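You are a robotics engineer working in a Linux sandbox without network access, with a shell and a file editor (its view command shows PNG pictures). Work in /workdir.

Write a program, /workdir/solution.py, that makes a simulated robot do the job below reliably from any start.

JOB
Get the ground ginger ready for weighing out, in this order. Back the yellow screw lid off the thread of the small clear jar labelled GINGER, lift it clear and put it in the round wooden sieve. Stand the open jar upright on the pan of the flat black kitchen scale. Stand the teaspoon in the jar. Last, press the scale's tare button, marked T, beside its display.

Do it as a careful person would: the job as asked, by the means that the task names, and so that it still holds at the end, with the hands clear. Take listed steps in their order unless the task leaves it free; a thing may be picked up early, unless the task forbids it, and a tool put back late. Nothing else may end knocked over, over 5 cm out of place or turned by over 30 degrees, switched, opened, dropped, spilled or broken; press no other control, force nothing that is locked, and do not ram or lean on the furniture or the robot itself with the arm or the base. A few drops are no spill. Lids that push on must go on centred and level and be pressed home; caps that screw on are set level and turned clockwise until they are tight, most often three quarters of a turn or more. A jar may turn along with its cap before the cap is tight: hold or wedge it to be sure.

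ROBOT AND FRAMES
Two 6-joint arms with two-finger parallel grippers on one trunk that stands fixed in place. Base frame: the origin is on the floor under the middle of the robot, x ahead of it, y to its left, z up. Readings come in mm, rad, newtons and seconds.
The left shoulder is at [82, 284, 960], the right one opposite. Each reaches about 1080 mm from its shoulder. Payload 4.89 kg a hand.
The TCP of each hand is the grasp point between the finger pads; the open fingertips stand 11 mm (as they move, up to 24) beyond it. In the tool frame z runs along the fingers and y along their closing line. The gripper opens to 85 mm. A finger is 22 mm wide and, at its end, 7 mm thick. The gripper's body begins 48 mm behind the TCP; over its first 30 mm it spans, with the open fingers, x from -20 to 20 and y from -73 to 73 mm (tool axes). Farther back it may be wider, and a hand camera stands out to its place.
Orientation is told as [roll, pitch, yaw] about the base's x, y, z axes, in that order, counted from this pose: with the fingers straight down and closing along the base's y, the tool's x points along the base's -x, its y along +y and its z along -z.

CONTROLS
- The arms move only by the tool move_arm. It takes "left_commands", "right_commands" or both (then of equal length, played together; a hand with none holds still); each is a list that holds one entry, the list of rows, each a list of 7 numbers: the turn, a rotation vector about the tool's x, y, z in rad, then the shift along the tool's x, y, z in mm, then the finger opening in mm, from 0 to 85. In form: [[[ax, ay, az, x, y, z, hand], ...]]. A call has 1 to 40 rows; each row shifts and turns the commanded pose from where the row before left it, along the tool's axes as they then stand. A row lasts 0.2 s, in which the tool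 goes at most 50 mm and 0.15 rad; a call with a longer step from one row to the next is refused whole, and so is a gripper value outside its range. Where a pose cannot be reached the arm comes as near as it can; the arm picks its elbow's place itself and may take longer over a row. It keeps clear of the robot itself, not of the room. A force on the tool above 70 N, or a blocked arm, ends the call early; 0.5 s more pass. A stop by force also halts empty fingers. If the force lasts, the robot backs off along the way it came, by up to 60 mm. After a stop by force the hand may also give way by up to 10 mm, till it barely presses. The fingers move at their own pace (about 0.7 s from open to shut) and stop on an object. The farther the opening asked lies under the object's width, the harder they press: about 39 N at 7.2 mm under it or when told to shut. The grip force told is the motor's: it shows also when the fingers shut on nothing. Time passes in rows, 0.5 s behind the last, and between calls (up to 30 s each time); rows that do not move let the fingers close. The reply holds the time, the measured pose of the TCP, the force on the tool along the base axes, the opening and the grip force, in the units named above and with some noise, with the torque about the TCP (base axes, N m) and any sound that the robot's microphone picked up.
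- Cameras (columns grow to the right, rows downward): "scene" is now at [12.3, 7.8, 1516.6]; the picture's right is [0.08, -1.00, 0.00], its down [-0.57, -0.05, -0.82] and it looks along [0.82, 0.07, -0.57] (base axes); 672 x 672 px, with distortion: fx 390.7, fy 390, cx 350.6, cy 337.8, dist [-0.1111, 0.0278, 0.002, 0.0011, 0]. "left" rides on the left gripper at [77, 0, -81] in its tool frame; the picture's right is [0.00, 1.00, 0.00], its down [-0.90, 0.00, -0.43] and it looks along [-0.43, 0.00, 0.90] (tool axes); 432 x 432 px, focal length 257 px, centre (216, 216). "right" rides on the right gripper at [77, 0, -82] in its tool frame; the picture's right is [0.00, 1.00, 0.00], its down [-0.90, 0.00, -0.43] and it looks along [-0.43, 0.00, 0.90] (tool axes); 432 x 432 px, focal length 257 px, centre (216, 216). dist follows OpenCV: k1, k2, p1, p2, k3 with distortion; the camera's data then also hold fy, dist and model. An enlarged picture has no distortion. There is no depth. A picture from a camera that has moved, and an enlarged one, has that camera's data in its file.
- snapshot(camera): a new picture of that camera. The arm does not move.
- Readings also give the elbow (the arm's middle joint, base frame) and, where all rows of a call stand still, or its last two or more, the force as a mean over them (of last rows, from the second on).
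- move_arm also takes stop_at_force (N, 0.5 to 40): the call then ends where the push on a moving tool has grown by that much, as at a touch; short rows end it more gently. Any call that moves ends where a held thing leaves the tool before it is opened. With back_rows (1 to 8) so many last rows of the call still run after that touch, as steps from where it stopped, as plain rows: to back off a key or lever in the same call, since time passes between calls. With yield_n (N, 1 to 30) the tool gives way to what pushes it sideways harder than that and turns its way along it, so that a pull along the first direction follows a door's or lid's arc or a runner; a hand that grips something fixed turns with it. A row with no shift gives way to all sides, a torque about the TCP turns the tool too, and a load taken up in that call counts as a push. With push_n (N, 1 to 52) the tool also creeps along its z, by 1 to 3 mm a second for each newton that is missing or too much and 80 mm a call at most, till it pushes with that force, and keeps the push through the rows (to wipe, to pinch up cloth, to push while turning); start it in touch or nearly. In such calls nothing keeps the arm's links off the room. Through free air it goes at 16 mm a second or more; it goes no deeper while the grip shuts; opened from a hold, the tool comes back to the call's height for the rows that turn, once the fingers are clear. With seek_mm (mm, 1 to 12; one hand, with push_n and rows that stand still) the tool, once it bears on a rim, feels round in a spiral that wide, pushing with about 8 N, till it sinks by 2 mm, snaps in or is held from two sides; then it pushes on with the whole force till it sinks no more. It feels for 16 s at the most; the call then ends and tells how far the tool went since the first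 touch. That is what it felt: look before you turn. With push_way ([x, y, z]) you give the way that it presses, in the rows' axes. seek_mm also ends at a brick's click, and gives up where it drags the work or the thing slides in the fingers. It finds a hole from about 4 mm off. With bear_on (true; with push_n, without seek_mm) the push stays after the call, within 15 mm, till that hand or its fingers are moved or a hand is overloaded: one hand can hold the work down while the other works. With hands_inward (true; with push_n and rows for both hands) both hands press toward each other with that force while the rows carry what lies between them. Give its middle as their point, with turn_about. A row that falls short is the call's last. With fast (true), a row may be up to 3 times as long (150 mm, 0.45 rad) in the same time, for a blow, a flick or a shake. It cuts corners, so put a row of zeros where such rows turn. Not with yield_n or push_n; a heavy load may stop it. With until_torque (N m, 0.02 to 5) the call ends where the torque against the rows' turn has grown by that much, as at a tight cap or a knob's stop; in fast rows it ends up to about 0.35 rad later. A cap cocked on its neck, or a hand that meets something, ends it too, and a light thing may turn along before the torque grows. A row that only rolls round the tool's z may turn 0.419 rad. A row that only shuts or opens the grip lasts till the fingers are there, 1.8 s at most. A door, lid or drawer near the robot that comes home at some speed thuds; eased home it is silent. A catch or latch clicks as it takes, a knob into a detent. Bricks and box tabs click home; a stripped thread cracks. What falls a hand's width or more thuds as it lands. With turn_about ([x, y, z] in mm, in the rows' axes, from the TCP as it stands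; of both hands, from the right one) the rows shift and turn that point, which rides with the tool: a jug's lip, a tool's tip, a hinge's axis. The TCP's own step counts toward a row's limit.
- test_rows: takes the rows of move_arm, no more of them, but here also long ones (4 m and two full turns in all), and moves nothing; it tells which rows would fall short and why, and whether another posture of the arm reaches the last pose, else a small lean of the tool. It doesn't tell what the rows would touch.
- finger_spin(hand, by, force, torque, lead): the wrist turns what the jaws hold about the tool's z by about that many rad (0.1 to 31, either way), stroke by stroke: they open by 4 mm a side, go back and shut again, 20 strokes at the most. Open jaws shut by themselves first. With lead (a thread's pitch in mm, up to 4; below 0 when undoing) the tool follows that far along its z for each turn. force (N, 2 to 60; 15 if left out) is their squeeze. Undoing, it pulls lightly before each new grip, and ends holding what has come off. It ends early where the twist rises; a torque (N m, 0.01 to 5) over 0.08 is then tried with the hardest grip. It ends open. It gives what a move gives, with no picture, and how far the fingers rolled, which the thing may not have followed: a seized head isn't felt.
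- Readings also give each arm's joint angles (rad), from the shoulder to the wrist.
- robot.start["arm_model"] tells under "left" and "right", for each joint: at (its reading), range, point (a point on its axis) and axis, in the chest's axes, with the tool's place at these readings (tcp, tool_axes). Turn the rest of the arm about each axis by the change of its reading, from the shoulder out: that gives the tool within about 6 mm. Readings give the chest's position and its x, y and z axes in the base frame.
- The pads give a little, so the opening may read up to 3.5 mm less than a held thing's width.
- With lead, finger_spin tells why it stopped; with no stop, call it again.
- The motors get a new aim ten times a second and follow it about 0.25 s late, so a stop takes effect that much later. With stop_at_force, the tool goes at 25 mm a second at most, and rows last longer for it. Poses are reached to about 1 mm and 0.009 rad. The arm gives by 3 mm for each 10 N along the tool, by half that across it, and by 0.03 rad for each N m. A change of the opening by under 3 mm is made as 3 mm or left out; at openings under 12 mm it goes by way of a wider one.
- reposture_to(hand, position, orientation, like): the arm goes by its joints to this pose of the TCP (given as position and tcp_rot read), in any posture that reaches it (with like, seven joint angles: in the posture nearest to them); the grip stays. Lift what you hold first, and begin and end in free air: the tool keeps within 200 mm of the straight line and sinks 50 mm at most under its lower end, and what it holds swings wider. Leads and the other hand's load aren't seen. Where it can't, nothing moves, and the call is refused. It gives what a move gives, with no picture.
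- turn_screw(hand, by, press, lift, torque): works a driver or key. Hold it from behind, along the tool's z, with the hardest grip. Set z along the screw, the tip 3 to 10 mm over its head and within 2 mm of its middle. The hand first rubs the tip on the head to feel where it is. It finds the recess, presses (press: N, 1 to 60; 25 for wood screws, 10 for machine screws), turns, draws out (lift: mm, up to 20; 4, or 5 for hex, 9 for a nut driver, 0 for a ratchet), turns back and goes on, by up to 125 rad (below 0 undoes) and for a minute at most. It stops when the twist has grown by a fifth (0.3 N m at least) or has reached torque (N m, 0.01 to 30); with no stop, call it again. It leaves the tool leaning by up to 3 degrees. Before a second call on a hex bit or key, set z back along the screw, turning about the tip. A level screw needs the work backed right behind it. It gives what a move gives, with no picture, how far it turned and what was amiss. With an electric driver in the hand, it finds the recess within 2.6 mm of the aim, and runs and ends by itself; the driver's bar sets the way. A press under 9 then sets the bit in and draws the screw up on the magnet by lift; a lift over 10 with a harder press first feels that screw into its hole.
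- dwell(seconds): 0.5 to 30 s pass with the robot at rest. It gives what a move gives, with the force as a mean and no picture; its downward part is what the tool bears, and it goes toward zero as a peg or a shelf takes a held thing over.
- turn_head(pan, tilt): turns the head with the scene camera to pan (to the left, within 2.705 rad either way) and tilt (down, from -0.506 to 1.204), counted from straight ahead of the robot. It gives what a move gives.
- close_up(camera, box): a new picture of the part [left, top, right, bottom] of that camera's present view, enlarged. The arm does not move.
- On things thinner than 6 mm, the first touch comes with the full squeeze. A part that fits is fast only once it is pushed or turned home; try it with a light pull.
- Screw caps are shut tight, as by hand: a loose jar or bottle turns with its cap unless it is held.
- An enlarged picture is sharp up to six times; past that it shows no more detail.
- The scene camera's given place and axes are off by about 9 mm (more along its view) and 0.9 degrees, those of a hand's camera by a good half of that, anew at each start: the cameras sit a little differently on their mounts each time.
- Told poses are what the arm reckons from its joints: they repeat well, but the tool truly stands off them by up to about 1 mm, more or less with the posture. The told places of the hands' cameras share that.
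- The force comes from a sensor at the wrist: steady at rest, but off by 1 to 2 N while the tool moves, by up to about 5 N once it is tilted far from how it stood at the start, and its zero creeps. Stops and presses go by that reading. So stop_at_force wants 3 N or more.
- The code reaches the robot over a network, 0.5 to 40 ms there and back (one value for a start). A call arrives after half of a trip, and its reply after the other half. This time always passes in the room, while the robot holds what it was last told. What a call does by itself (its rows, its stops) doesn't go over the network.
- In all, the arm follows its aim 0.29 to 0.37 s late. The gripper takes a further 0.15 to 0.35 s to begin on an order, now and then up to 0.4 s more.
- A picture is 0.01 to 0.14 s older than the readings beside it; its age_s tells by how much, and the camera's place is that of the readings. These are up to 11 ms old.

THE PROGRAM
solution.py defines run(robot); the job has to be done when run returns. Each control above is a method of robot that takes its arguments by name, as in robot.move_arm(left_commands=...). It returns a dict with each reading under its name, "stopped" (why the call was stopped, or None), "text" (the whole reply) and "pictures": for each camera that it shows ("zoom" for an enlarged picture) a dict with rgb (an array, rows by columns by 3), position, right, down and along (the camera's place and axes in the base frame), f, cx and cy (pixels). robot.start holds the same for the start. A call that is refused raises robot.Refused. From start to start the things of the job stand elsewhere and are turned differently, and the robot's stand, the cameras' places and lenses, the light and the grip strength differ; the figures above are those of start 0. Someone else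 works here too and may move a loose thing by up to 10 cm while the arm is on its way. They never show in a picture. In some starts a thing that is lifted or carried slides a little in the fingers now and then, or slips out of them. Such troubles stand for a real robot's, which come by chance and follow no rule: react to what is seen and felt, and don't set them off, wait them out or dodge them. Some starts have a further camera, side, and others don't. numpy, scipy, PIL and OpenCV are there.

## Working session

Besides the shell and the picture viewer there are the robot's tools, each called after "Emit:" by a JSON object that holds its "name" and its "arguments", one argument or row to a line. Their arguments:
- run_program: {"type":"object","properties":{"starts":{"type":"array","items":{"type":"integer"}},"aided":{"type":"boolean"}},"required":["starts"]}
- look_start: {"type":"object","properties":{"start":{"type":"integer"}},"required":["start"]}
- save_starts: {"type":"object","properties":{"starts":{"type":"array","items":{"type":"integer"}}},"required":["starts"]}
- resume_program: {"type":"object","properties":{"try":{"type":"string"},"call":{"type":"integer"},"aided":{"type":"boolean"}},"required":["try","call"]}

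Start 0 reads:
t: 0.0
left_position: [529.3, 359.3, 1222.2]
left_tcp_rot: [0.0, 0.0, 0.0]
left_force: [0.0, 0.0, 0.0]
left_wrist_torque: [0.0, 0.0, 0.0]
left_width: 85.2
left_grip_force: 0.0
left_joint angles: [-0.159, -0.07, 0.0, 1.435, 1.365, 1.571, -0.159]
left_elbow: [32.1, 407.9, 1384.0]
right_position: [359.5, -146.1, 1304.5]
right_tcp_rot: [0.003, 0.0, -0.002]
right_force: [0.0, 0.0, 0.0]
right_wrist_torque: [0.0, 0.0, 0.0]
right_width: 85.2
right_grip_force: 0.1
right_joint angles: [0.401, -0.169, 0.0, 1.299, 1.129, 1.567, 0.403]
right_elbow: [-9.3, -441.8, 1379.1]
chest position: [-0.0, 0.1, 960.0]
chest axes: [[1.0, 0.0, 0.0], [0.0, 1.0, 0.0], [0.0, 0.0, 1.0]]
head pan, tilt: [0.08, 0.611]
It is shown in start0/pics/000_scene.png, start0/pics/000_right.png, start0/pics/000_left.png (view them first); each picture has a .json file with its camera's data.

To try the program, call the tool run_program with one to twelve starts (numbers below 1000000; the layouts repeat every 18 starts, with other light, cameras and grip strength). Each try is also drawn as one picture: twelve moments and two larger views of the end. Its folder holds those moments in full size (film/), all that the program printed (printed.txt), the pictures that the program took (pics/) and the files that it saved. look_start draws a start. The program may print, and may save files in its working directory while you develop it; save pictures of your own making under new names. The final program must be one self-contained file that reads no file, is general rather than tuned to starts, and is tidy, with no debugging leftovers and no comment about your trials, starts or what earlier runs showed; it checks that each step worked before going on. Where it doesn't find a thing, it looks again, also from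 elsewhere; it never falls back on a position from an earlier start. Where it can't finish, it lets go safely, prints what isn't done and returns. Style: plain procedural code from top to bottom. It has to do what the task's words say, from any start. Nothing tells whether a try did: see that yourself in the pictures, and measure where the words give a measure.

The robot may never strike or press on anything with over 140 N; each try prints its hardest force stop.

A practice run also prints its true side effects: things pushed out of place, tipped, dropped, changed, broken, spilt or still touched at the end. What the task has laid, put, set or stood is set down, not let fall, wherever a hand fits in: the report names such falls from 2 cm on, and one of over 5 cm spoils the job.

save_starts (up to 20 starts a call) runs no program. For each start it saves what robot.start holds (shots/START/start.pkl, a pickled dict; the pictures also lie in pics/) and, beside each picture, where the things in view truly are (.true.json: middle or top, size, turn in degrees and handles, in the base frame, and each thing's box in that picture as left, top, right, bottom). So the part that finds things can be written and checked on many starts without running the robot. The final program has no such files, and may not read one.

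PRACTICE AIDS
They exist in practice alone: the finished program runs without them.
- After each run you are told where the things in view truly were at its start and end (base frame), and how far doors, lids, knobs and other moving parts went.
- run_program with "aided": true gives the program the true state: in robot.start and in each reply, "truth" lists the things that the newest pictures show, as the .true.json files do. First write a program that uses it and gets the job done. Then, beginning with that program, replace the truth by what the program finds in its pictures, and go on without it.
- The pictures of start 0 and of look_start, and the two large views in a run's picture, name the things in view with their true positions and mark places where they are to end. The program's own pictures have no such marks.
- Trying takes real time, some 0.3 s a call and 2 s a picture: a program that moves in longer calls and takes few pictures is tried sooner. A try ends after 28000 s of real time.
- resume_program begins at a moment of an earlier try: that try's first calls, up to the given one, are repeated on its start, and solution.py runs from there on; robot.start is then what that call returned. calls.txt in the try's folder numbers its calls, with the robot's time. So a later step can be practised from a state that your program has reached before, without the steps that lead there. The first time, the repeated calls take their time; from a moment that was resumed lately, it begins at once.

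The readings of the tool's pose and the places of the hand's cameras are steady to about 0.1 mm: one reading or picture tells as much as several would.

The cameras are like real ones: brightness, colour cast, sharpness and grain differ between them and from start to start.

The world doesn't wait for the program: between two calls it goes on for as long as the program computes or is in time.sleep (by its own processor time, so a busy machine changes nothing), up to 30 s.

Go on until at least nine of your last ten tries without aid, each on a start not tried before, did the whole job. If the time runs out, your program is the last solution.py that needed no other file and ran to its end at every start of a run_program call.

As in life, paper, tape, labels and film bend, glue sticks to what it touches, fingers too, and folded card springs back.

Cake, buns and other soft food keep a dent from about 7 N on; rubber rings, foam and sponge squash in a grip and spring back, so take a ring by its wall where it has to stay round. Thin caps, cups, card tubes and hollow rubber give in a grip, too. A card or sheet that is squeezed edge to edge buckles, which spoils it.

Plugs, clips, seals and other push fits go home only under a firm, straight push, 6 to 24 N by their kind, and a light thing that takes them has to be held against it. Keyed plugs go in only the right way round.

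```bash
cd /workdir; ls -laR . | head -50; cat start0/pics/*.json; nproc; free -g; python3 -c "import cv2, scipy, numpy; print(cv2.__version__, scipy.__version__, numpy.__version__)"; pip list 2>/dev/null
```

```text
.:
total 16
drwxr-xr-x  4 agent agent 4096 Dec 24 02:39 .
drwxr-xr-x 22 root  root  4096 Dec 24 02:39 ..
drwxr-xr-x  2 agent agent 4096 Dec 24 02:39 pics
drwxr-xr-x  3 agent agent 4096 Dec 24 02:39 start0

./pics:
total 8
drwxr-xr-x 2 agent agent 4096 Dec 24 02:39 .
drwxr-xr-x 4 agent agent 4096 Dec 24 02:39 ..

./start0:
total 12
drwxr-xr-x 3 agent agent 4096 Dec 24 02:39 .
drwxr-xr-x 4 agent agent 4096 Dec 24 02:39 ..
drwxr-xr-x 2 agent agent 4096 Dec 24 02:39 pics

./start0/pics:
total 1192
drwxr-xr-x 2 agent agent   4096 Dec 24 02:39 .
drwxr-xr-x 3 agent agent   4096 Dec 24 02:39 ..
-rw-r--r-- 1 agent agent    191 Jan  1  1970 000_left.json
-rw-r--r-- 1 agent agent 275014 Jan  1  1970 000_left.png
-rw-r--r-- 1 agent agent    193 Jan  1  1970 000_right.json
-rw-r--r-- 1 agent agent 305898 Jan  1  1970 000_right.png
-rw-r--r-- 1 agent agent    269 Jan  1  1970 000_scene.json
-rw-r--r-- 1 agent agent 612825 Jan  1  1970 000_scene.png
{"position": [451.6, 359.0, 1303.3], "right": [-0.0, 1.0, 0.0008], "down": [0.9032, -0.0003, 0.4293], "along": [0.4293, 0.0008, -0.9032], "f": 256.7, "cx": 216.0, "cy": 216.0, "age_s": 0.037}{"position": [282.3, -147.1, 1386.2], "right": [0.0013, 1.0, 0.0041], "down": [0.9035, -0.003, 0.4285], "along": [0.4285, 0.0032, -0.9035], "f": 256.7, "cx": 216.0, "cy": 216.0, "age_s": 0.046}{"position": [12.3, 7.8, 1516.6], "right": [0.0797, -0.9968, 0.0], "down": [-0.5714, -0.0457, -0.8194], "along": [0.8168, 0.0653, -0.5733], "f": 390.7, "cx": 350.6, "cy": 337.8, "fy": 390.0, "dist": [-0.1111, 0.0278, 0.002, 0.0011, 0], "model": "radial",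 "age_s": 0.03}2
               total        used        free      shared  buff/cache   available
Mem:               3           0           3           0           0           3
Swap:              0           0           0
4.12.0 1.16.1 2.3.5
```

View /workdir/start0/pics/000_scene.png

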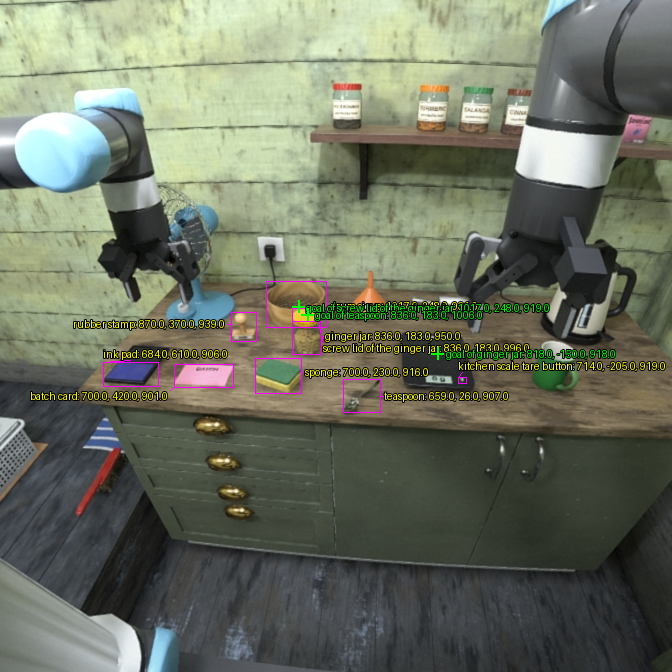

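View /workdir/start0/pics/000_right.png

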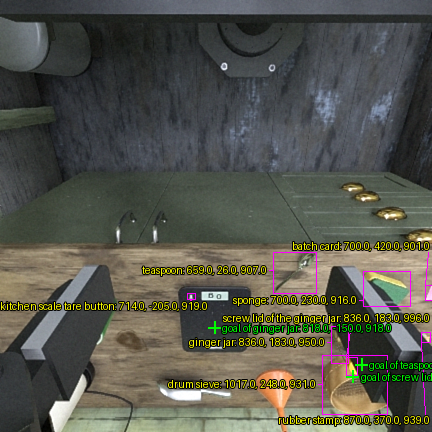

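View /workdir/start0/pics/000_left.png

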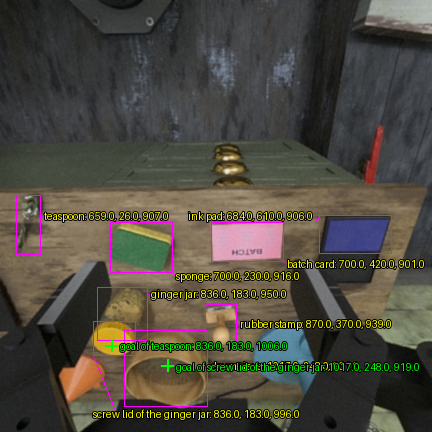

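Emit:
{"name": "save_starts", "arguments": {
  "starts": [0,1,2,3,4,5,6,7,8,9,10,11,12,13,14,15,16,17]
}}

```text
shots/0: start.pkl, pics/000_scene.true.json, pics/000_right.true.json, pics/000_left.true.json
shots/1: start.pkl, pics/000_scene.true.json, pics/000_right.true.json, pics/000_left.true.json
shots/2: start.pkl, pics/000_scene.true.json, pics/000_right.true.json, pics/000_left.true.json
shots/3: start.pkl, pics/000_scene.true.json, pics/000_right.true.json, pics/000_left.true.json
shots/4: start.pkl, pics/000_scene.true.json, pics/000_right.true.json, pics/000_left.true.json, pics/000_side.true.json
shots/5: start.pkl, pics/000_scene.true.json, pics/000_right.true.json, pics/000_left.true.json, pics/000_side.true.json
shots/6: start.pkl, pics/000_scene.true.json, pics/000_right.true.json, pics/000_left.true.json
shots/7: start.pkl, pics/000_scene.true.json, pics/000_right.true.json, pics/000_left.true.json
shots/8: start.pkl, pics/000_scene.true.json, pics/000_right.true.json, pics/000_left.true.json
shots/9: start.pkl, pics/000_scene.true.json, pics/000_right.true.json, pics/000_left.true.json
shots/10: start.pkl, pics/000_scene.true.json, pics/000_right.true.json, pics/000_left.true.json, pics/000_side.true.json
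shots/11: start.pkl, pics/000_scene.true.json, pics/000_right.true.json, pics/000_left.true.json, pics/000_side.true.json
shots/12: start.pkl, pics/000_scene.true.json, pics/000_right.true.json, pics/000_left.true.json
shots/13: start.pkl, pics/000_scene.true.json, pics/000_right.true.json, pics/000_left.true.json
shots/14: start.pkl, pics/000_scene.true.json, pics/000_right.true.json, pics/000_left.true.json
shots/15: start.pkl, pics/000_scene.true.json, pics/000_right.true.json, pics/000_left.true.json, pics/000_side.true.json
shots/16: start.pkl, pics/000_scene.true.json, pics/000_right.true.json, pics/000_left.true.json
shots/17: start.pkl, pics/000_scene.true.json, pics/000_right.true.json, pics/000_left.true.json, pics/000_side.true.json
```

```bash
cd /workdir; ls shots/4/pics; cat shots/0/pics/000_scene.true.json; echo; python3 -c "
import pickle, numpy as np
s=pickle.load(open('shots/4/start.pkl','rb'))
for k,v in s.items():
    if k=='pictures':
        for c,p in v.items(): print(c,{a:(b.shape if hasattr(b,'shape') and a=='rgb' else b) for a,b in p.items()})
    else: print(k,':',v)
"
```

```text
000_left.json
000_left.png
000_left.true.json
000_right.json
000_right.png
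000_right.true.json
000_scene.json
000_scene.png
000_scene.true.json
000_side.json
000_side.png
000_side.true.json
{"time_s": 0.0, "things": [{"name": "ginger jar", "centre": [836.0, 183.0, 950.0], "size": [72.0, 70.0, 100.0], "yaw": 94.0, "tilt": 0, "foot_top_z": [900.0, 1000.0], "box": [292, 321, 321, 354]}, {"name": "screw lid of the ginger jar", "centre": [836.0, 183.0, 996.0], "size": [70.0, 68.0, 14.0], "yaw": 94.0, "tilt": 0, "foot_top_z": [989.0, 1003.0], "box": [292, 308, 319, 327]}, {"name": "drum sieve", "centre": [1017.0, 248.0, 931.0], "size": [178.0, 175.0, 62.0], "yaw": 97.0, "tilt": 0, "foot_top_z": [900.0, 962.0], "box": [266, 281, 326, 327]}, {"name": "kitchen scale pan", "top": [818.0, -150.0, 918.0], "size": [146.0, 140.0], "yaw": -90.0}, {"name": "teaspoon", "centre": [659.0, 26.0, 907.0], "size": [140.0, 29.0, 14.0], "yaw": 148.0, "tilt": 0, "foot_top_z": [900.0, 914.0], "handles": [[675.0, 16.0, 907.0]], "box": [343, 379, 380, 412]}, {"name": "kitchen scale tare button", "centre": [714.0, -205.0, 919.0], "handles": [[714.0, -205.0, 921.0]], "moves": "slides", "axis": [0.0, 0.0, -1.0], "now": -0.0, "shut_open": [0.0, 2.0], "box": [458, 377, 466, 383]}, {"name": "batch card", "centre": [700.0, 420.0, 901.0], "size": [127.0, 76.0, 2.0], "yaw": -88.0, "tilt": 0, "foot_top_z": [900.0, 902.0], "box": [174, 364, 233, 387]}, {"name": "sponge", "centre": [700.0, 230.0, 916.0], "corners": [[687.0, 282.0, 903.0], [657.0, 198.0, 903.0], [713.0, 178.0, 903.0], [744.0, 262.0, 917.0]], "top_z": 932.0, "box": [255, 358, 301, 393]}, {"name": "ink pad", "centre": [684.0, 610.0, 906.0], "size": [72.0, 110.0, 12.0], "yaw": 0.0, "tilt": 0, "foot_top_z": [900.0, 912.0], "box": [103, 362, 158, 386]}, {"name": "rubber stamp", "centre": [870.0, 370.0, 939.0], "size": [62.0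, 32.0, 78.0], "yaw": -80.0, "tilt": 0, "foot_top_z": [900.0, 978.0], "box": [231, 312, 256, 341]}]}
stopped : None
text : t: 0.0
left_position: [381.3, 281.2, 1306.4]
left_tcp_rot: [-0.002, -0.002, 0.0]
left_force: [0.0, 0.0, 0.0]
left_wrist_torque: [0.0, 0.0, 0.0]
left_width: 85.2
left_grip_force: 0.0
left_joint angles: [0.012, -0.297, 0.0, 1.386, 1.089, 1.569, 0.014]
left_elbow: [-65.0, 415.0, 1366.1]
right_position: [381.2, -73.5, 1252.0]
right_tcp_rot: [0.0, 0.0, 0.0]
right_force: [0.0, 0.0, 0.0]
right_wrist_torque: [0.0, 0.0, 0.0]
right_width: 85.2
right_grip_force: 0.1
right_joint angles: [0.536, -0.056, 0.0, 1.342, 1.286, 1.571, 0.536]
right_elbow: [36.0, -425.8, 1384.3]
chest position: [-0.2, 0.1, 960.2]
chest axes: [[1.0, 0.0, 0.0], [0.0, 1.0, 0.0], [0.0, 0.0, 1.0]]
t : 0.0
left_position : [381.3, 281.2, 1306.4]
left_tcp_rot : [-0.002, -0.002, 0.0]
left_force : [0.0, 0.0, 0.0]
left_wrist_torque : [0.0, 0.0, 0.0]
left_width : 85.2
left_grip_force : 0.0
left_joint angles : [0.012, -0.297, 0.0, 1.386, 1.089, 1.569, 0.014]
left_elbow : [-65.0, 415.0, 1366.1]
right_position : [381.2, -73.5, 1252.0]
right_tcp_rot : [0.0, 0.0, 0.0]
right_force : [0.0, 0.0, 0.0]
right_wrist_torque : [0.0, 0.0, 0.0]
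right_width : 85.2
right_grip_force : 0.1
right_joint angles : [0.536, -0.056, 0.0, 1.342, 1.286, 1.571, 0.536]
right_elbow : [36.0, -425.8, 1384.3]
chest position : [-0.2, 0.1, 960.2]
chest axes : [[1.0, 0.0, 0.0], [0.0, 1.0, 0.0], [0.0, 0.0, 1.0]]
scene {'position': array([ 939. , -431.7, 2137.4]), 'right': array([0.8503, 0.5263, 0.    ]), 'down': array([ 0.3757, -0.607 , -0.7003]), 'along': array([-0.3686,  0.5955, -0.7139]), 'f': 514.1, 'cx': 350.6, 'cy': 337.8, 'fy': 513.2, 'dist': array([-0.1111,  0.0278,  0.002 ,  0.0011,  0.    ]), 'model': 'radial', 'age_s': 0.035, 'rgb': (672, 672, 3)}
right {'position': array([ 304.8,  -73.4, 1333.8]), 'right': array([2.0e-04, 1.0e+00, 1.2e-03]), 'down': array([ 9.031e-01, -6.000e-04,  4.293e-01]), 'along': array([ 0.4293,  0.001 , -0.9031]), 'f': 256.7, 'cx': 216.0, 'cy': 216.0, 'age_s': 0.037, 'rgb': (432, 432, 3)}
left {'position': array([ 304.7,  281.3, 1387.5]), 'right': array([-6.e-04,  1.e+00, -7.e-04]), 'down': array([9.024e-01, 8.000e-04, 4.309e-01]), 'along': array([ 4.309e-01, -4.000e-04, -9.024e-01]), 'f': 256.7, 'cx': 216.0, 'cy': 216.0, 'age_s': 0.042, 'rgb': (432, 432, 3)}
side {'position': array([-1506.7,  1944.2,  2136.8]), 'right': array([-0.7625, -0.647 ,  0.    ]), 'down': array([-0.4933,  0.5813, -0.6471]), 'along': array([ 0.4187, -0.4934, -0.7624]), 'f': 298.0, 'cx': 240.0, 'cy': 240.0, 'age_s': 0.042, 'rgb': (480, 480, 3)}
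arm_model : {'left': {'at': [0.01309, -0.2974, 0.0, 1.38562, 1.08961, 1.56853, 0.01326], 'range': [[-2.96706, 2.96706], [-1.65806, 1.95477], [0.0, 0.0], [0.03491, 2.86234], [-1.15192, 4.76475], [-2.96706, 2.96706], [-3.05433, 3.05433]], 'point': [[60.0, 420.0, 0.0], [58.2, 282.0, 0.0], [58.2, 282.0, 0.0], [-64.6, 414.6, 406.3], [282.5, 410.1, 588.3], [280.9, 283.1, 588.3], [381.0, 281.6, 488.4]], 'axis': [[0.0, 0.0, -1.0], [0.013, 0.9999, 0.0], [0.0, 0.0, 0.0], [0.013, 0.9999, 0.0], [-0.013, -0.9999, 0.0], [0.9999, -0.013, 0.0015], [-0.0014, 0.0022, 1.0]], 'slides': [False, False, False, False, False, False, False], 'tcp': [381.2, 281.3, 346.4], 'tool_axes': [[-1.0, -0.0002, -0.0014], [-0.0002, 1.0, -0.0022], [0.0014, -0.0022, -1.0]]}, 'right': {'at': [0.53582, -0.05498, 0.0, 1.34181, 1.28648, 1.5708, 0.53599], 'range': [[-2.96706, 2.96706], [-1.65806, 1.95477], [0.0, 0.0], [0.03491, 2.86234], [-1.15192, 4.76475], [-2.96706, 2.96706], [-3.05433, 3.05433]], 'point': [[60.0, -420.0, 0.0], [-10.4, -301.3, 0.0], [-10.4, -301.3, 0.0], [36.3, -425.9, 424.4], [359.9, -233.8, 534.2], [295.1, -124.6, 534.2], [381.0, -73.6, 434.2]], 'axis': [[0.0, 0.0, 1.0], [-0.5105, 0.8599, 0.0], [0.0, 0.0, 0.0], [-0.5105, 0.8599, 0.0], [0.5105, -0.8599, 0.0], [-0.8599, -0.5105, 0.0004], [-0.0003, -0.0002, -1.0]], 'slides': [False, False, False, False, False, False, False], 'tcp': [381.0, -73.6, 292.1], 'tool_axes': [[-1.0, 0.0003, 0.0003], [0.0003, 1.0, -0.0002], [-0.0003, -0.0002, -1.0]]}}
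```

```bash
cd /workdir; mkdir -p dev; cat > dev/sheet.py <<'E'
import pickle, numpy as np, json, cv2, sys
for k in range(0,18,6):
    ims=[]
    for i in range(k,k+6):
        s=pickle.load(open(f'shots/{i}/start.pkl','rb'))
        im=s['pictures']['scene']['rgb'][:,:,::-1].copy()
        im=cv2.resize(im,(672,672))
        cv2.putText(im,str(i),(10,30),0,1,(0,0,255),2)
        ims.append(im)
    cv2.imwrite(f'dev/sheet{k}.png',np.vstack([np.hstack(ims[:3]),np.hstack(ims[3:])]))
for i in range(18):
    s=pickle.load(open(f'shots/{i}/start.pkl','rb'))
    p=s['pictures']['scene']
    print(i,'cam',p['position'],p['along'],p['f'],p['rgb'].shape, list(s['pictures']), s.get('head pan, tilt'), s['left_position'], s['right_position'], s['chest position'])
    T={}
    for c in s['pictures']:
        for t in json.load(open(f'shots/{i}/pics/000_{c}.true.json'))['things']: T[t['name']]=t
    for n,t in T.items():
        print('    ',n,t.get('centre',t.get('top')),t.get('size'),t.get('yaw'),t.get('handles',''),t.get('foot_top_z',''))
E
python3 dev/sheet.py
```

```text
0 cam [  12.3    7.8 1516.6] [ 0.8168  0.0653 -0.5733] 390.7 (672, 672, 3) ['scene', 'right', 'left'] [0.08, 0.611] [529.3, 359.3, 1222.2] [359.5, -146.1, 1304.5] [-0.0, 0.1, 960.0]
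     ginger jar [836.0, 183.0, 950.0] [72.0, 70.0, 100.0] 94.0  [900.0, 1000.0]
     screw lid of the ginger jar [836.0, 183.0, 996.0] [70.0, 68.0, 14.0] 94.0  [989.0, 1003.0]
     drum sieve [1017.0, 248.0, 931.0] [178.0, 175.0, 62.0] 97.0  [900.0, 962.0]
     kitchen scale pan [818.0, -150.0, 918.0] [146.0, 140.0] -90.0  
     teaspoon [659.0, 26.0, 907.0] [140.0, 29.0, 14.0] 148.0 [[675.0, 16.0, 907.0]] [900.0, 914.0]
     kitchen scale tare button [714.0, -205.0, 919.0] None None [[714.0, -205.0, 921.0]] 
     batch card [700.0, 420.0, 901.0] [127.0, 76.0, 2.0] -88.0  [900.0, 902.0]
     sponge [700.0, 230.0, 916.0] None None  
     ink pad [684.0, 610.0, 906.0] [72.0, 110.0, 12.0] 0.0  [900.0, 912.0]
     rubber stamp [870.0, 370.0, 939.0] [62.0, 32.0, 78.0] -80.0  [900.0, 978.0]
1 cam [ 819.3 -554.3 2040.2] [-0.3106  0.659  -0.685 ] 543.2 (672, 672, 3) ['scene', 'right', 'left'] None [347.7, 172.2, 1292.5] [378.7, -84.0, 1287.9] [0.0, 0.0, 960.1]
     ginger jar [800.0, 111.0, 950.0] [72.0, 70.0, 100.0] -102.0  [900.0, 1000.0]
     screw lid of the ginger jar [800.0, 111.0, 996.0] [70.0, 68.0, 14.0] -102.0  [989.0, 1003.0]
     drum sieve [894.0, 320.0, 931.0] [178.0, 175.0, 62.0] 6.0  [900.0, 962.0]
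     kitchen scale pan [768.0, -50.0, 918.0] [146.0, 140.0] -90.0  
     teaspoon [671.0, 130.0, 907.0] [140.0, 29.0, 14.0] -116.0 [[679.0, 148.0, 907.0]] [900.0, 914.0]
     phone stand [-1422.0, 1569.0, 895.0] [138.0, 138.0, 380.0] -147.0  [705.0, 1085.0]
     kitchen scale tare button [664.0, -105.0, 919.0] None None [[664.0, -105.0, 921.0]] 
2 cam [   3.2   12.5 1499.5] [ 0.6964  0.0977 -0.711 ] 320.2 (672, 672, 3) ['scene', 'right', 'left'] [0.14, 0.791] [348.9, 170.3, 1317.5] [370.7, -115.4, 1285.9] [0.0, -0.0, 959.9]
     ginger jar [821.0, 183.0, 950.0] [72.0, 70.0, 100.0] 77.0  [900.0, 1000.0]
     screw lid of the ginger jar [821.0, 183.0, 996.0] [70.0, 68.0, 14.0] 77.0  [989.0, 1003.0]
     drum sieve [997.0, 291.0, 931.0] [178.0, 175.0, 62.0] 169.0  [900.0, 962.0]
     kitchen scale pan [768.0, -100.0, 918.0] [146.0, 140.0] -90.0  
     teaspoon [683.0, 131.0, 907.0] [140.0, 29.0, 14.0] 119.0 [[692.0, 114.0, 907.0]] [900.0, 914.0]
     kitchen scale tare button [664.0, -155.0, 919.0] None None [[664.0, -155.0, 921.0]] 
3 cam [  14.7   14.6 1526. ] [ 0.8607  0.1253 -0.4935] 364.2 (672, 672, 3) ['scene', 'right', 'left'] [0.145, 0.517] [320.1, 219.4, 1312.2] [365.1, -131.5, 1298.5] [0.0, -0.0, 959.9]
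     ginger jar [765.0, 198.0, 950.0] [72.0, 70.0, 100.0] -93.0  [900.0, 1000.0]
     screw lid of the ginger jar [765.0, 198.0, 996.0] [70.0, 68.0, 14.0] -93.0  [989.0, 1003.0]
     drum sieve [988.0, 250.0, 931.0] [178.0, 175.0, 62.0] -6.0  [900.0, 962.0]
     kitchen scale pan [768.0, -150.0, 918.0] [146.0, 140.0] -90.0  
     teaspoon [740.0, 1.0, 907.0] [140.0, 29.0, 14.0] 36.0 [[724.0, -11.0, 907.0]] [900.0, 914.0]
     kitchen scale tare button [664.0, -205.0, 919.0] None None [[664.0, -205.0, 921.0]] 
4 cam [ 939.  -431.7 2137.4] [-0.3686  0.5955 -0.7139] 514.1 (672, 672, 3) ['scene', 'right', 'left', 'side'] None [381.3, 281.2, 1306.4] [381.2, -73.5, 1252.0] [-0.2, 0.1, 960.2]
     ginger jar [843.0, 136.0, 950.0] [72.0, 70.0, 100.0] 70.0  [900.0, 1000.0]
     screw lid of the ginger jar [843.0, 136.0, 996.0] [70.0, 68.0, 14.0] 70.0  [989.0, 1003.0]
     drum sieve [930.0, 330.0, 931.0] [178.0, 175.0, 62.0] 0.0  [900.0, 962.0]
     kitchen scale pan [768.0, -50.0, 918.0] [146.0, 140.0] -90.0  
     teaspoon [615.0, 138.0, 907.0] [140.0, 29.0, 14.0] 74.0 [[610.0, 119.0, 907.0]] [900.0, 914.0]
     phone stand [-1489.0, 1615.0, 895.0] [138.0, 138.0, 380.0] 8.0  [705.0, 1085.0]
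     kitchen scale tare button [664.0, -105.0, 919.0] None None [[664.0, -105.0, 921.0]] 
5 cam [ 278.3 -832.6 2285.6] [-0.0689  0.6822 -0.7279] 412.2 (672, 672, 3) ['scene', 'right', 'left', 'side'] None [351.9, 165.0, 1288.6] [370.0, -117.0, 1270.3] [-0.3, -0.1, 959.8]
     ginger jar [832.0, 81.0, 950.0] [72.0, 70.0, 100.0] -123.0  [900.0, 1000.0]
     screw lid of the ginger jar [832.0, 81.0, 996.0] [70.0, 68.0, 14.0] -123.0  [989.0, 1003.0]
     drum sieve [930.0, 230.0, 931.0] [178.0, 175.0, 62.0] 0.0  [900.0, 962.0]
     kitchen scale pan [768.0, -150.0, 918.0] [146.0, 140.0] -90.0  
     teaspoon [617.0, 27.0, 907.0] [140.0, 29.0, 14.0] 121.0 [[627.0, 10.0, 907.0]] [900.0, 914.0]
     phone stand [-1518.0, 1534.0, 895.0] [138.0, 138.0, 380.0] -173.0  [705.0, 1085.0]
     kitchen scale tare button [664.0, -205.0, 919.0] None None [[664.0, -205.0, 921.0]] 
6 cam [ 601.1 -619.3 2142.4] [-0.1851  0.668  -0.7207] 515.9 (672, 672, 3) ['scene', 'right', 'left'] None [357.7, 149.5, 1300.4] [446.1, -159.8, 1245.6] [-0.0, -0.1, 959.8]
     ginger jar [659.0, 49.0, 950.0] [72.0, 70.0, 100.0] 14.0  [900.0, 1000.0]
     screw lid of the ginger jar [659.0, 49.0, 996.0] [70.0, 68.0, 14.0] 14.0  [989.0, 1003.0]
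     drum sieve [873.0, 268.0, 931.0] [178.0, 175.0, 62.0] -96.0  [900.0, 962.0]
     kitchen scale pan [768.0, -100.0, 918.0] [146.0, 140.0] -90.0  
     teaspoon [640.0, 120.0, 907.0] [140.0, 29.0, 14.0] 0.0 [[621.0, 120.0, 907.0]] [900.0, 914.0]
     phone stand [-1337.0, 1820.0, 895.0] [138.0, 138.0, 380.0] 155.0  [705.0, 1085.0]
     kitchen scale tare button [664.0, -155.0, 919.0] None None [[664.0, -155.0, 921.0]] 
     mug [680.0, -380.0, 947.0] [116.0, 78.0, 95.0] -160.0 [[630.0, -398.0, 955.0]] [900.0, 995.0]
7 cam [   3.5   17.8 1501.4] [ 0.7043  0.1396 -0.696 ] 345.4 (672, 672, 3) ['scene', 'right', 'left'] [0.195, 0.77] [377.2, 287.4, 1317.3] [380.1, -81.5, 1246.5] [0.2, 0.0, 960.1]
     ginger jar [819.0, 314.0, 950.0] [72.0, 70.0, 100.0] 15.0  [900.0, 1000.0]
     screw lid of the ginger jar [819.0, 314.0, 996.0] [70.0, 68.0, 14.0] 15.0  [989.0, 1003.0]
     drum sieve [980.0, 330.0, 931.0] [178.0, 175.0, 62.0] 0.0  [900.0, 962.0]
     kitchen scale pan [818.0, -50.0, 918.0] [146.0, 140.0] -90.0  
     teaspoon [858.0, 101.0, 907.0] [140.0, 29.0, 14.0] 175.0 [[877.0, 100.0, 907.0]] [900.0, 914.0]
     kitchen scale tare button [714.0, -105.0, 919.0] None None [[714.0, -105.0, 921.0]] 
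8 cam [  15.5   17.4 1531.2] [ 0.8806  0.1509 -0.4491] 367.1 (672, 672, 3) ['scene', 'right', 'left'] [0.169, 0.466] [402.0, 252.8, 1283.6] [378.1, -86.2, 1267.6] [-0.0, 0.1, 959.9]
     ginger jar [850.0, 324.0, 950.0] [72.0, 70.0, 100.0] 172.0  [900.0, 1000.0]
     screw lid of the ginger jar [850.0, 324.0, 996.0] [70.0, 68.0, 14.0] 172.0  [989.0, 1003.0]
     drum sieve [1026.0, 302.0, 931.0] [178.0, 175.0, 62.0] 5.0  [900.0, 962.0]
     kitchen scale pan [768.0, -100.0, 918.0] [146.0, 140.0] -90.0  
     teaspoon [768.0, 91.0, 907.0] [140.0, 29.0, 14.0] -86.0 [[767.0, 110.0, 907.0]] [900.0, 914.0]
     kitchen scale tare button [664.0, -155.0, 919.0] None None [[664.0, -155.0, 921.0]] 
     sponge [650.0, 280.0, 916.0] None None  
9 cam [  16.   -2. 1527.] [ 0.8747 -0.0168 -0.4843] 335.6 (672, 672, 3) ['scene', 'right', 'left'] [-0.019, 0.506] [419.6, 220.7, 1274.8] [370.0, -116.2, 1257.9] [-0.1, -0.1, 960.0]
     ginger jar [823.0, 118.0, 950.0] [72.0, 70.0, 100.0] -132.0  [900.0, 1000.0]
     screw lid of the ginger jar [823.0, 118.0, 996.0] [70.0, 68.0, 14.0] -132.0  [989.0, 1003.0]
     drum sieve [930.0, 280.0, 931.0] [178.0, 175.0, 62.0] 0.0  [900.0, 962.0]
     kitchen scale pan [768.0, -100.0, 918.0] [146.0, 140.0] -90.0  
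     teaspoon [648.0, 85.0, 907.0] [140.0, 29.0, 14.0] 4.0 [[629.0, 84.0, 907.0]] [900.0, 914.0]
     kitchen scale tare button [664.0, -155.0, 919.0] None None [[664.0, -155.0, 921.0]] 
     sponge [650.0, 280.0, 916.0] None None  
10 cam [ 853.5 -457.9 2261.7] [-0.3168  0.564  -0.7626] 481.7 (672, 672, 3) ['scene', 'right', 'left', 'side'] None [433.1, 191.2, 1267.1] [367.6, -123.8, 1313.6] [0.1, -0.0, 960.0]
     ginger jar [838.0, 72.0, 950.0] [72.0, 70.0, 100.0] -69.0  [900.0, 1000.0]
     screw lid of the ginger jar [838.0, 72.0, 996.0] [70.0, 68.0, 14.0] -69.0  [989.0, 1003.0]
     drum sieve [930.0, 230.0, 931.0] [178.0, 175.0, 62.0] 0.0  [900.0, 962.0]
     kitchen scale pan [768.0, -150.0, 918.0] [146.0, 140.0] -90.0  
     teaspoon [672.0, 78.0, 907.0] [140.0, 29.0, 14.0] 139.0 [[687.0, 65.0, 907.0]] [900.0, 914.0]
     phone stand [-1437.0, 1667.0, 895.0] [138.0, 138.0, 380.0] 57.0  [705.0, 1085.0]
     kitchen scale tare button [664.0, -205.0, 919.0] None None [[664.0, -205.0, 921.0]] 
     sponge [650.0, 230.0, 916.0] None None  
11 cam [ 603.8 -631.7 2326.8] [-0.1692  0.6154 -0.7699] 479.0 (672, 672, 3) ['scene', 'right', 'left', 'side'] None [332.5, 198.5, 1313.9] [504.6, -243.4, 1232.6] [-0.1, 0.1, 960.0]
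     ginger jar [681.0, 94.0, 950.0] [72.0, 70.0, 100.0] -156.0  [900.0, 1000.0]
     screw lid of the ginger jar [681.0, 94.0, 996.0] [70.0, 68.0, 14.0] -156.0  [989.0, 1003.0]
     drum sieve [980.0, 230.0, 931.0] [178.0, 175.0, 62.0] 0.0  [900.0, 962.0]
     kitchen scale pan [818.0, -150.0, 918.0] [146.0, 140.0] -90.0  
     teaspoon [803.0, -2.0, 907.0] [140.0, 29.0, 14.0] -2.0 [[784.0, -1.0, 907.0]] [900.0, 914.0]
     phone stand [-1371.0, 1587.0, 895.0] [138.0, 138.0, 380.0] -106.0  [705.0, 1085.0]
     kitchen scale tare button [714.0, -205.0, 919.0] None None [[714.0, -205.0, 921.0]] 
     mug [730.0, -430.0, 947.0] [116.0, 78.0, 95.0] -160.0 [[680.0, -448.0, 955.0]] [900.0, 995.0]
     kitchen scale [800.0, -150.0, 909.0] [170.0, 220.0, 18.0] -90.0  [900.0, 918.0]
12 cam [  12.5   -9.3 1517.5] [ 0.8215 -0.0781 -0.5648] 337.1 (672, 672, 3) ['scene', 'right', 'left'] [-0.094, 0.6] [341.7, 184.2, 1314.5] [356.6, -153.2, 1281.9] [0.2, 0.0, 960.1]
     ginger jar [870.0, 86.0, 950.0] [72.0, 70.0, 100.0] 180.0  [900.0, 1000.0]
     screw lid of the ginger jar [870.0, 86.0, 996.0] [70.0, 68.0, 14.0] 180.0  [989.0, 1003.0]
     drum sieve [1030.0, 278.0, 931.0] [178.0, 175.0, 62.0] 169.0  [900.0, 962.0]
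     kitchen scale pan [818.0, -100.0, 918.0] [146.0, 140.0] -90.0  
     teaspoon [721.0, 163.0, 907.0] [140.0, 29.0, 14.0] 16.0 [[702.0, 158.0, 907.0]] [900.0, 914.0]
     kitchen scale tare button [714.0, -155.0, 919.0] None None [[714.0, -155.0, 921.0]] 
13 cam [ 739.7 -548.6 2195.4] [-0.2465  0.6459 -0.7225] 515.3 (672, 672, 3) ['scene', 'right', 'left'] None [417.1, 225.9, 1272.9] [374.2, -103.4, 1286.2] [0.1, 0.2, 960.1]
     ginger jar [780.0, 99.0, 950.0] [72.0, 70.0, 100.0] 134.0  [900.0, 1000.0]
     screw lid of the ginger jar [780.0, 99.0, 996.0] [70.0, 68.0, 14.0] 134.0  [989.0, 1003.0]
     drum sieve [956.0, 356.0, 931.0] [178.0, 175.0, 62.0] 1.0  [900.0, 962.0]
     kitchen scale pan [768.0, -50.0, 918.0] [146.0, 140.0] -90.0  
     teaspoon [751.0, 301.0, 907.0] [140.0, 29.0, 14.0] -67.0 [[743.0, 319.0, 907.0]] [900.0, 914.0]
     phone stand [-1458.0, 1720.0, 895.0] [138.0, 138.0, 380.0] 138.0  [705.0, 1085.0]
     kitchen scale tare button [664.0, -105.0, 919.0] None None [[664.0, -105.0, 921.0]] 
     sponge [650.0, 330.0, 916.0] None None  
14 cam [   7.8   15.1 1508.5] [ 0.759   0.1219 -0.6396] 364.2 (672, 672, 3) ['scene', 'right', 'left'] [0.159, 0.695] [494.7, 264.0, 1231.7] [368.7, -118.3, 1256.5] [-0.0, 0.1, 959.9]
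     ginger jar [761.0, 161.0, 950.0] [72.0, 70.0, 100.0] -40.0  [900.0, 1000.0]
     screw lid of the ginger jar [761.0, 161.0, 996.0] [70.0, 68.0, 14.0] -40.0  [989.0, 1003.0]
     drum sieve [1013.0, 230.0, 931.0] [178.0, 175.0, 62.0] 11.0  [900.0, 962.0]
     kitchen scale pan [768.0, -150.0, 918.0] [146.0, 140.0] -90.0  
     teaspoon [648.0, 11.0, 907.0] [140.0, 29.0, 14.0] -135.0 [[662.0, 25.0, 907.0]] [900.0, 914.0]
     kitchen scale tare button [664.0, -205.0, 919.0] None None [[664.0, -205.0, 921.0]] 
     sponge [650.0, 230.0, 916.0] None None  
     batch card [650.0, 420.0, 901.0] [127.0, 76.0, 2.0] -88.0  [900.0, 902.0]
15 cam [ 568.3 -606.2 2178.8] [-0.1535  0.6766 -0.7202] 489.8 (672, 672, 3) ['scene', 'right', 'left', 'side'] None [440.8, 347.0, 1254.1] [387.3, -26.5, 1262.4] [0.1, 0.1, 959.9]
     ginger jar [776.0, 303.0, 950.0] [72.0, 70.0, 100.0] -64.0  [900.0, 1000.0]
     screw lid of the ginger jar [776.0, 303.0, 996.0] [70.0, 68.0, 14.0] -64.0  [989.0, 1003.0]
     drum sieve [930.0, 330.0, 931.0] [178.0, 175.0, 62.0] 0.0  [900.0, 962.0]
     kitchen scale pan [768.0, -50.0, 918.0] [146.0, 140.0] -90.0  
     teaspoon [594.0, 129.0, 907.0] [140.0, 29.0, 14.0] 110.0 [[601.0, 111.0, 907.0]] [900.0, 914.0]
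     phone stand [-1302.0, 1819.0, 895.0] [138.0, 138.0, 380.0] 31.0  [705.0, 1085.0]
     kitchen scale tare button [664.0, -105.0, 919.0] None None [[664.0, -105.0, 921.0]] 
     sponge [650.0, 330.0, 916.0] None None  
     batch card [650.0, 520.0, 901.0] [127.0, 76.0, 2.0] -88.0  [900.0, 902.0]
16 cam [ 888.8 -749.2 1867.2] [-0.3304  0.7322 -0.5956] 563.4 (672, 672, 3) ['scene', 'right', 'left'] None [411.7, 235.9, 1287.4] [376.6, -93.5, 1284.3] [0.1, 0.1, 960.0]
     ginger jar [762.0, 198.0, 950.0] [72.0, 70.0, 100.0] 167.0  [900.0, 1000.0]
     screw lid of the ginger jar [762.0, 198.0, 996.0] [70.0, 68.0, 14.0] 167.0  [989.0, 1003.0]
     drum sieve [930.0, 230.0, 931.0] [178.0, 175.0, 62.0] 0.0  [900.0, 962.0]
     kitchen scale pan [768.0, -150.0, 918.0] [146.0, 140.0] -90.0  
     teaspoon [839.0, 80.0, 907.0] [140.0, 29.0, 14.0] 24.0 [[821.0, 72.0, 907.0]] [900.0, 914.0]
     phone stand [-1516.0, 1608.0, 895.0] [138.0, 138.0, 380.0] -173.0  [705.0, 1085.0]
     kitchen scale tare button [664.0, -205.0, 919.0] None None [[664.0, -205.0, 921.0]] 
     sponge [650.0, 230.0, 916.0] None None  
17 cam [ 895.  -391.8 2277.7] [-0.3506  0.5411 -0.7644] 485.0 (672, 672, 3) ['scene', 'right', 'left', 'side'] None [342.1, 183.1, 1317.4] [377.6, -89.1, 1224.2] [-0.0, -0.1, 960.0]
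     ginger jar [816.0, 138.0, 950.0] [72.0, 70.0, 100.0] 168.0  [900.0, 1000.0]
     screw lid of the ginger jar [816.0, 138.0, 996.0] [70.0, 68.0, 14.0] 168.0  [989.0, 1003.0]
     drum sieve [930.0, 280.0, 931.0] [178.0, 175.0, 62.0] 0.0  [900.0, 962.0]
     kitchen scale pan [768.0, -100.0, 918.0] [146.0, 140.0] -90.0  
     teaspoon [699.0, 124.0, 907.0] [140.0, 29.0, 14.0] 122.0 [[709.0, 108.0, 907.0]] [900.0, 914.0]
     phone stand [-1482.0, 1575.0, 895.0] [138.0, 138.0, 380.0] 171.0  [705.0, 1085.0]
     kitchen scale tare button [664.0, -155.0, 919.0] None None [[664.0, -155.0, 921.0]] 
```

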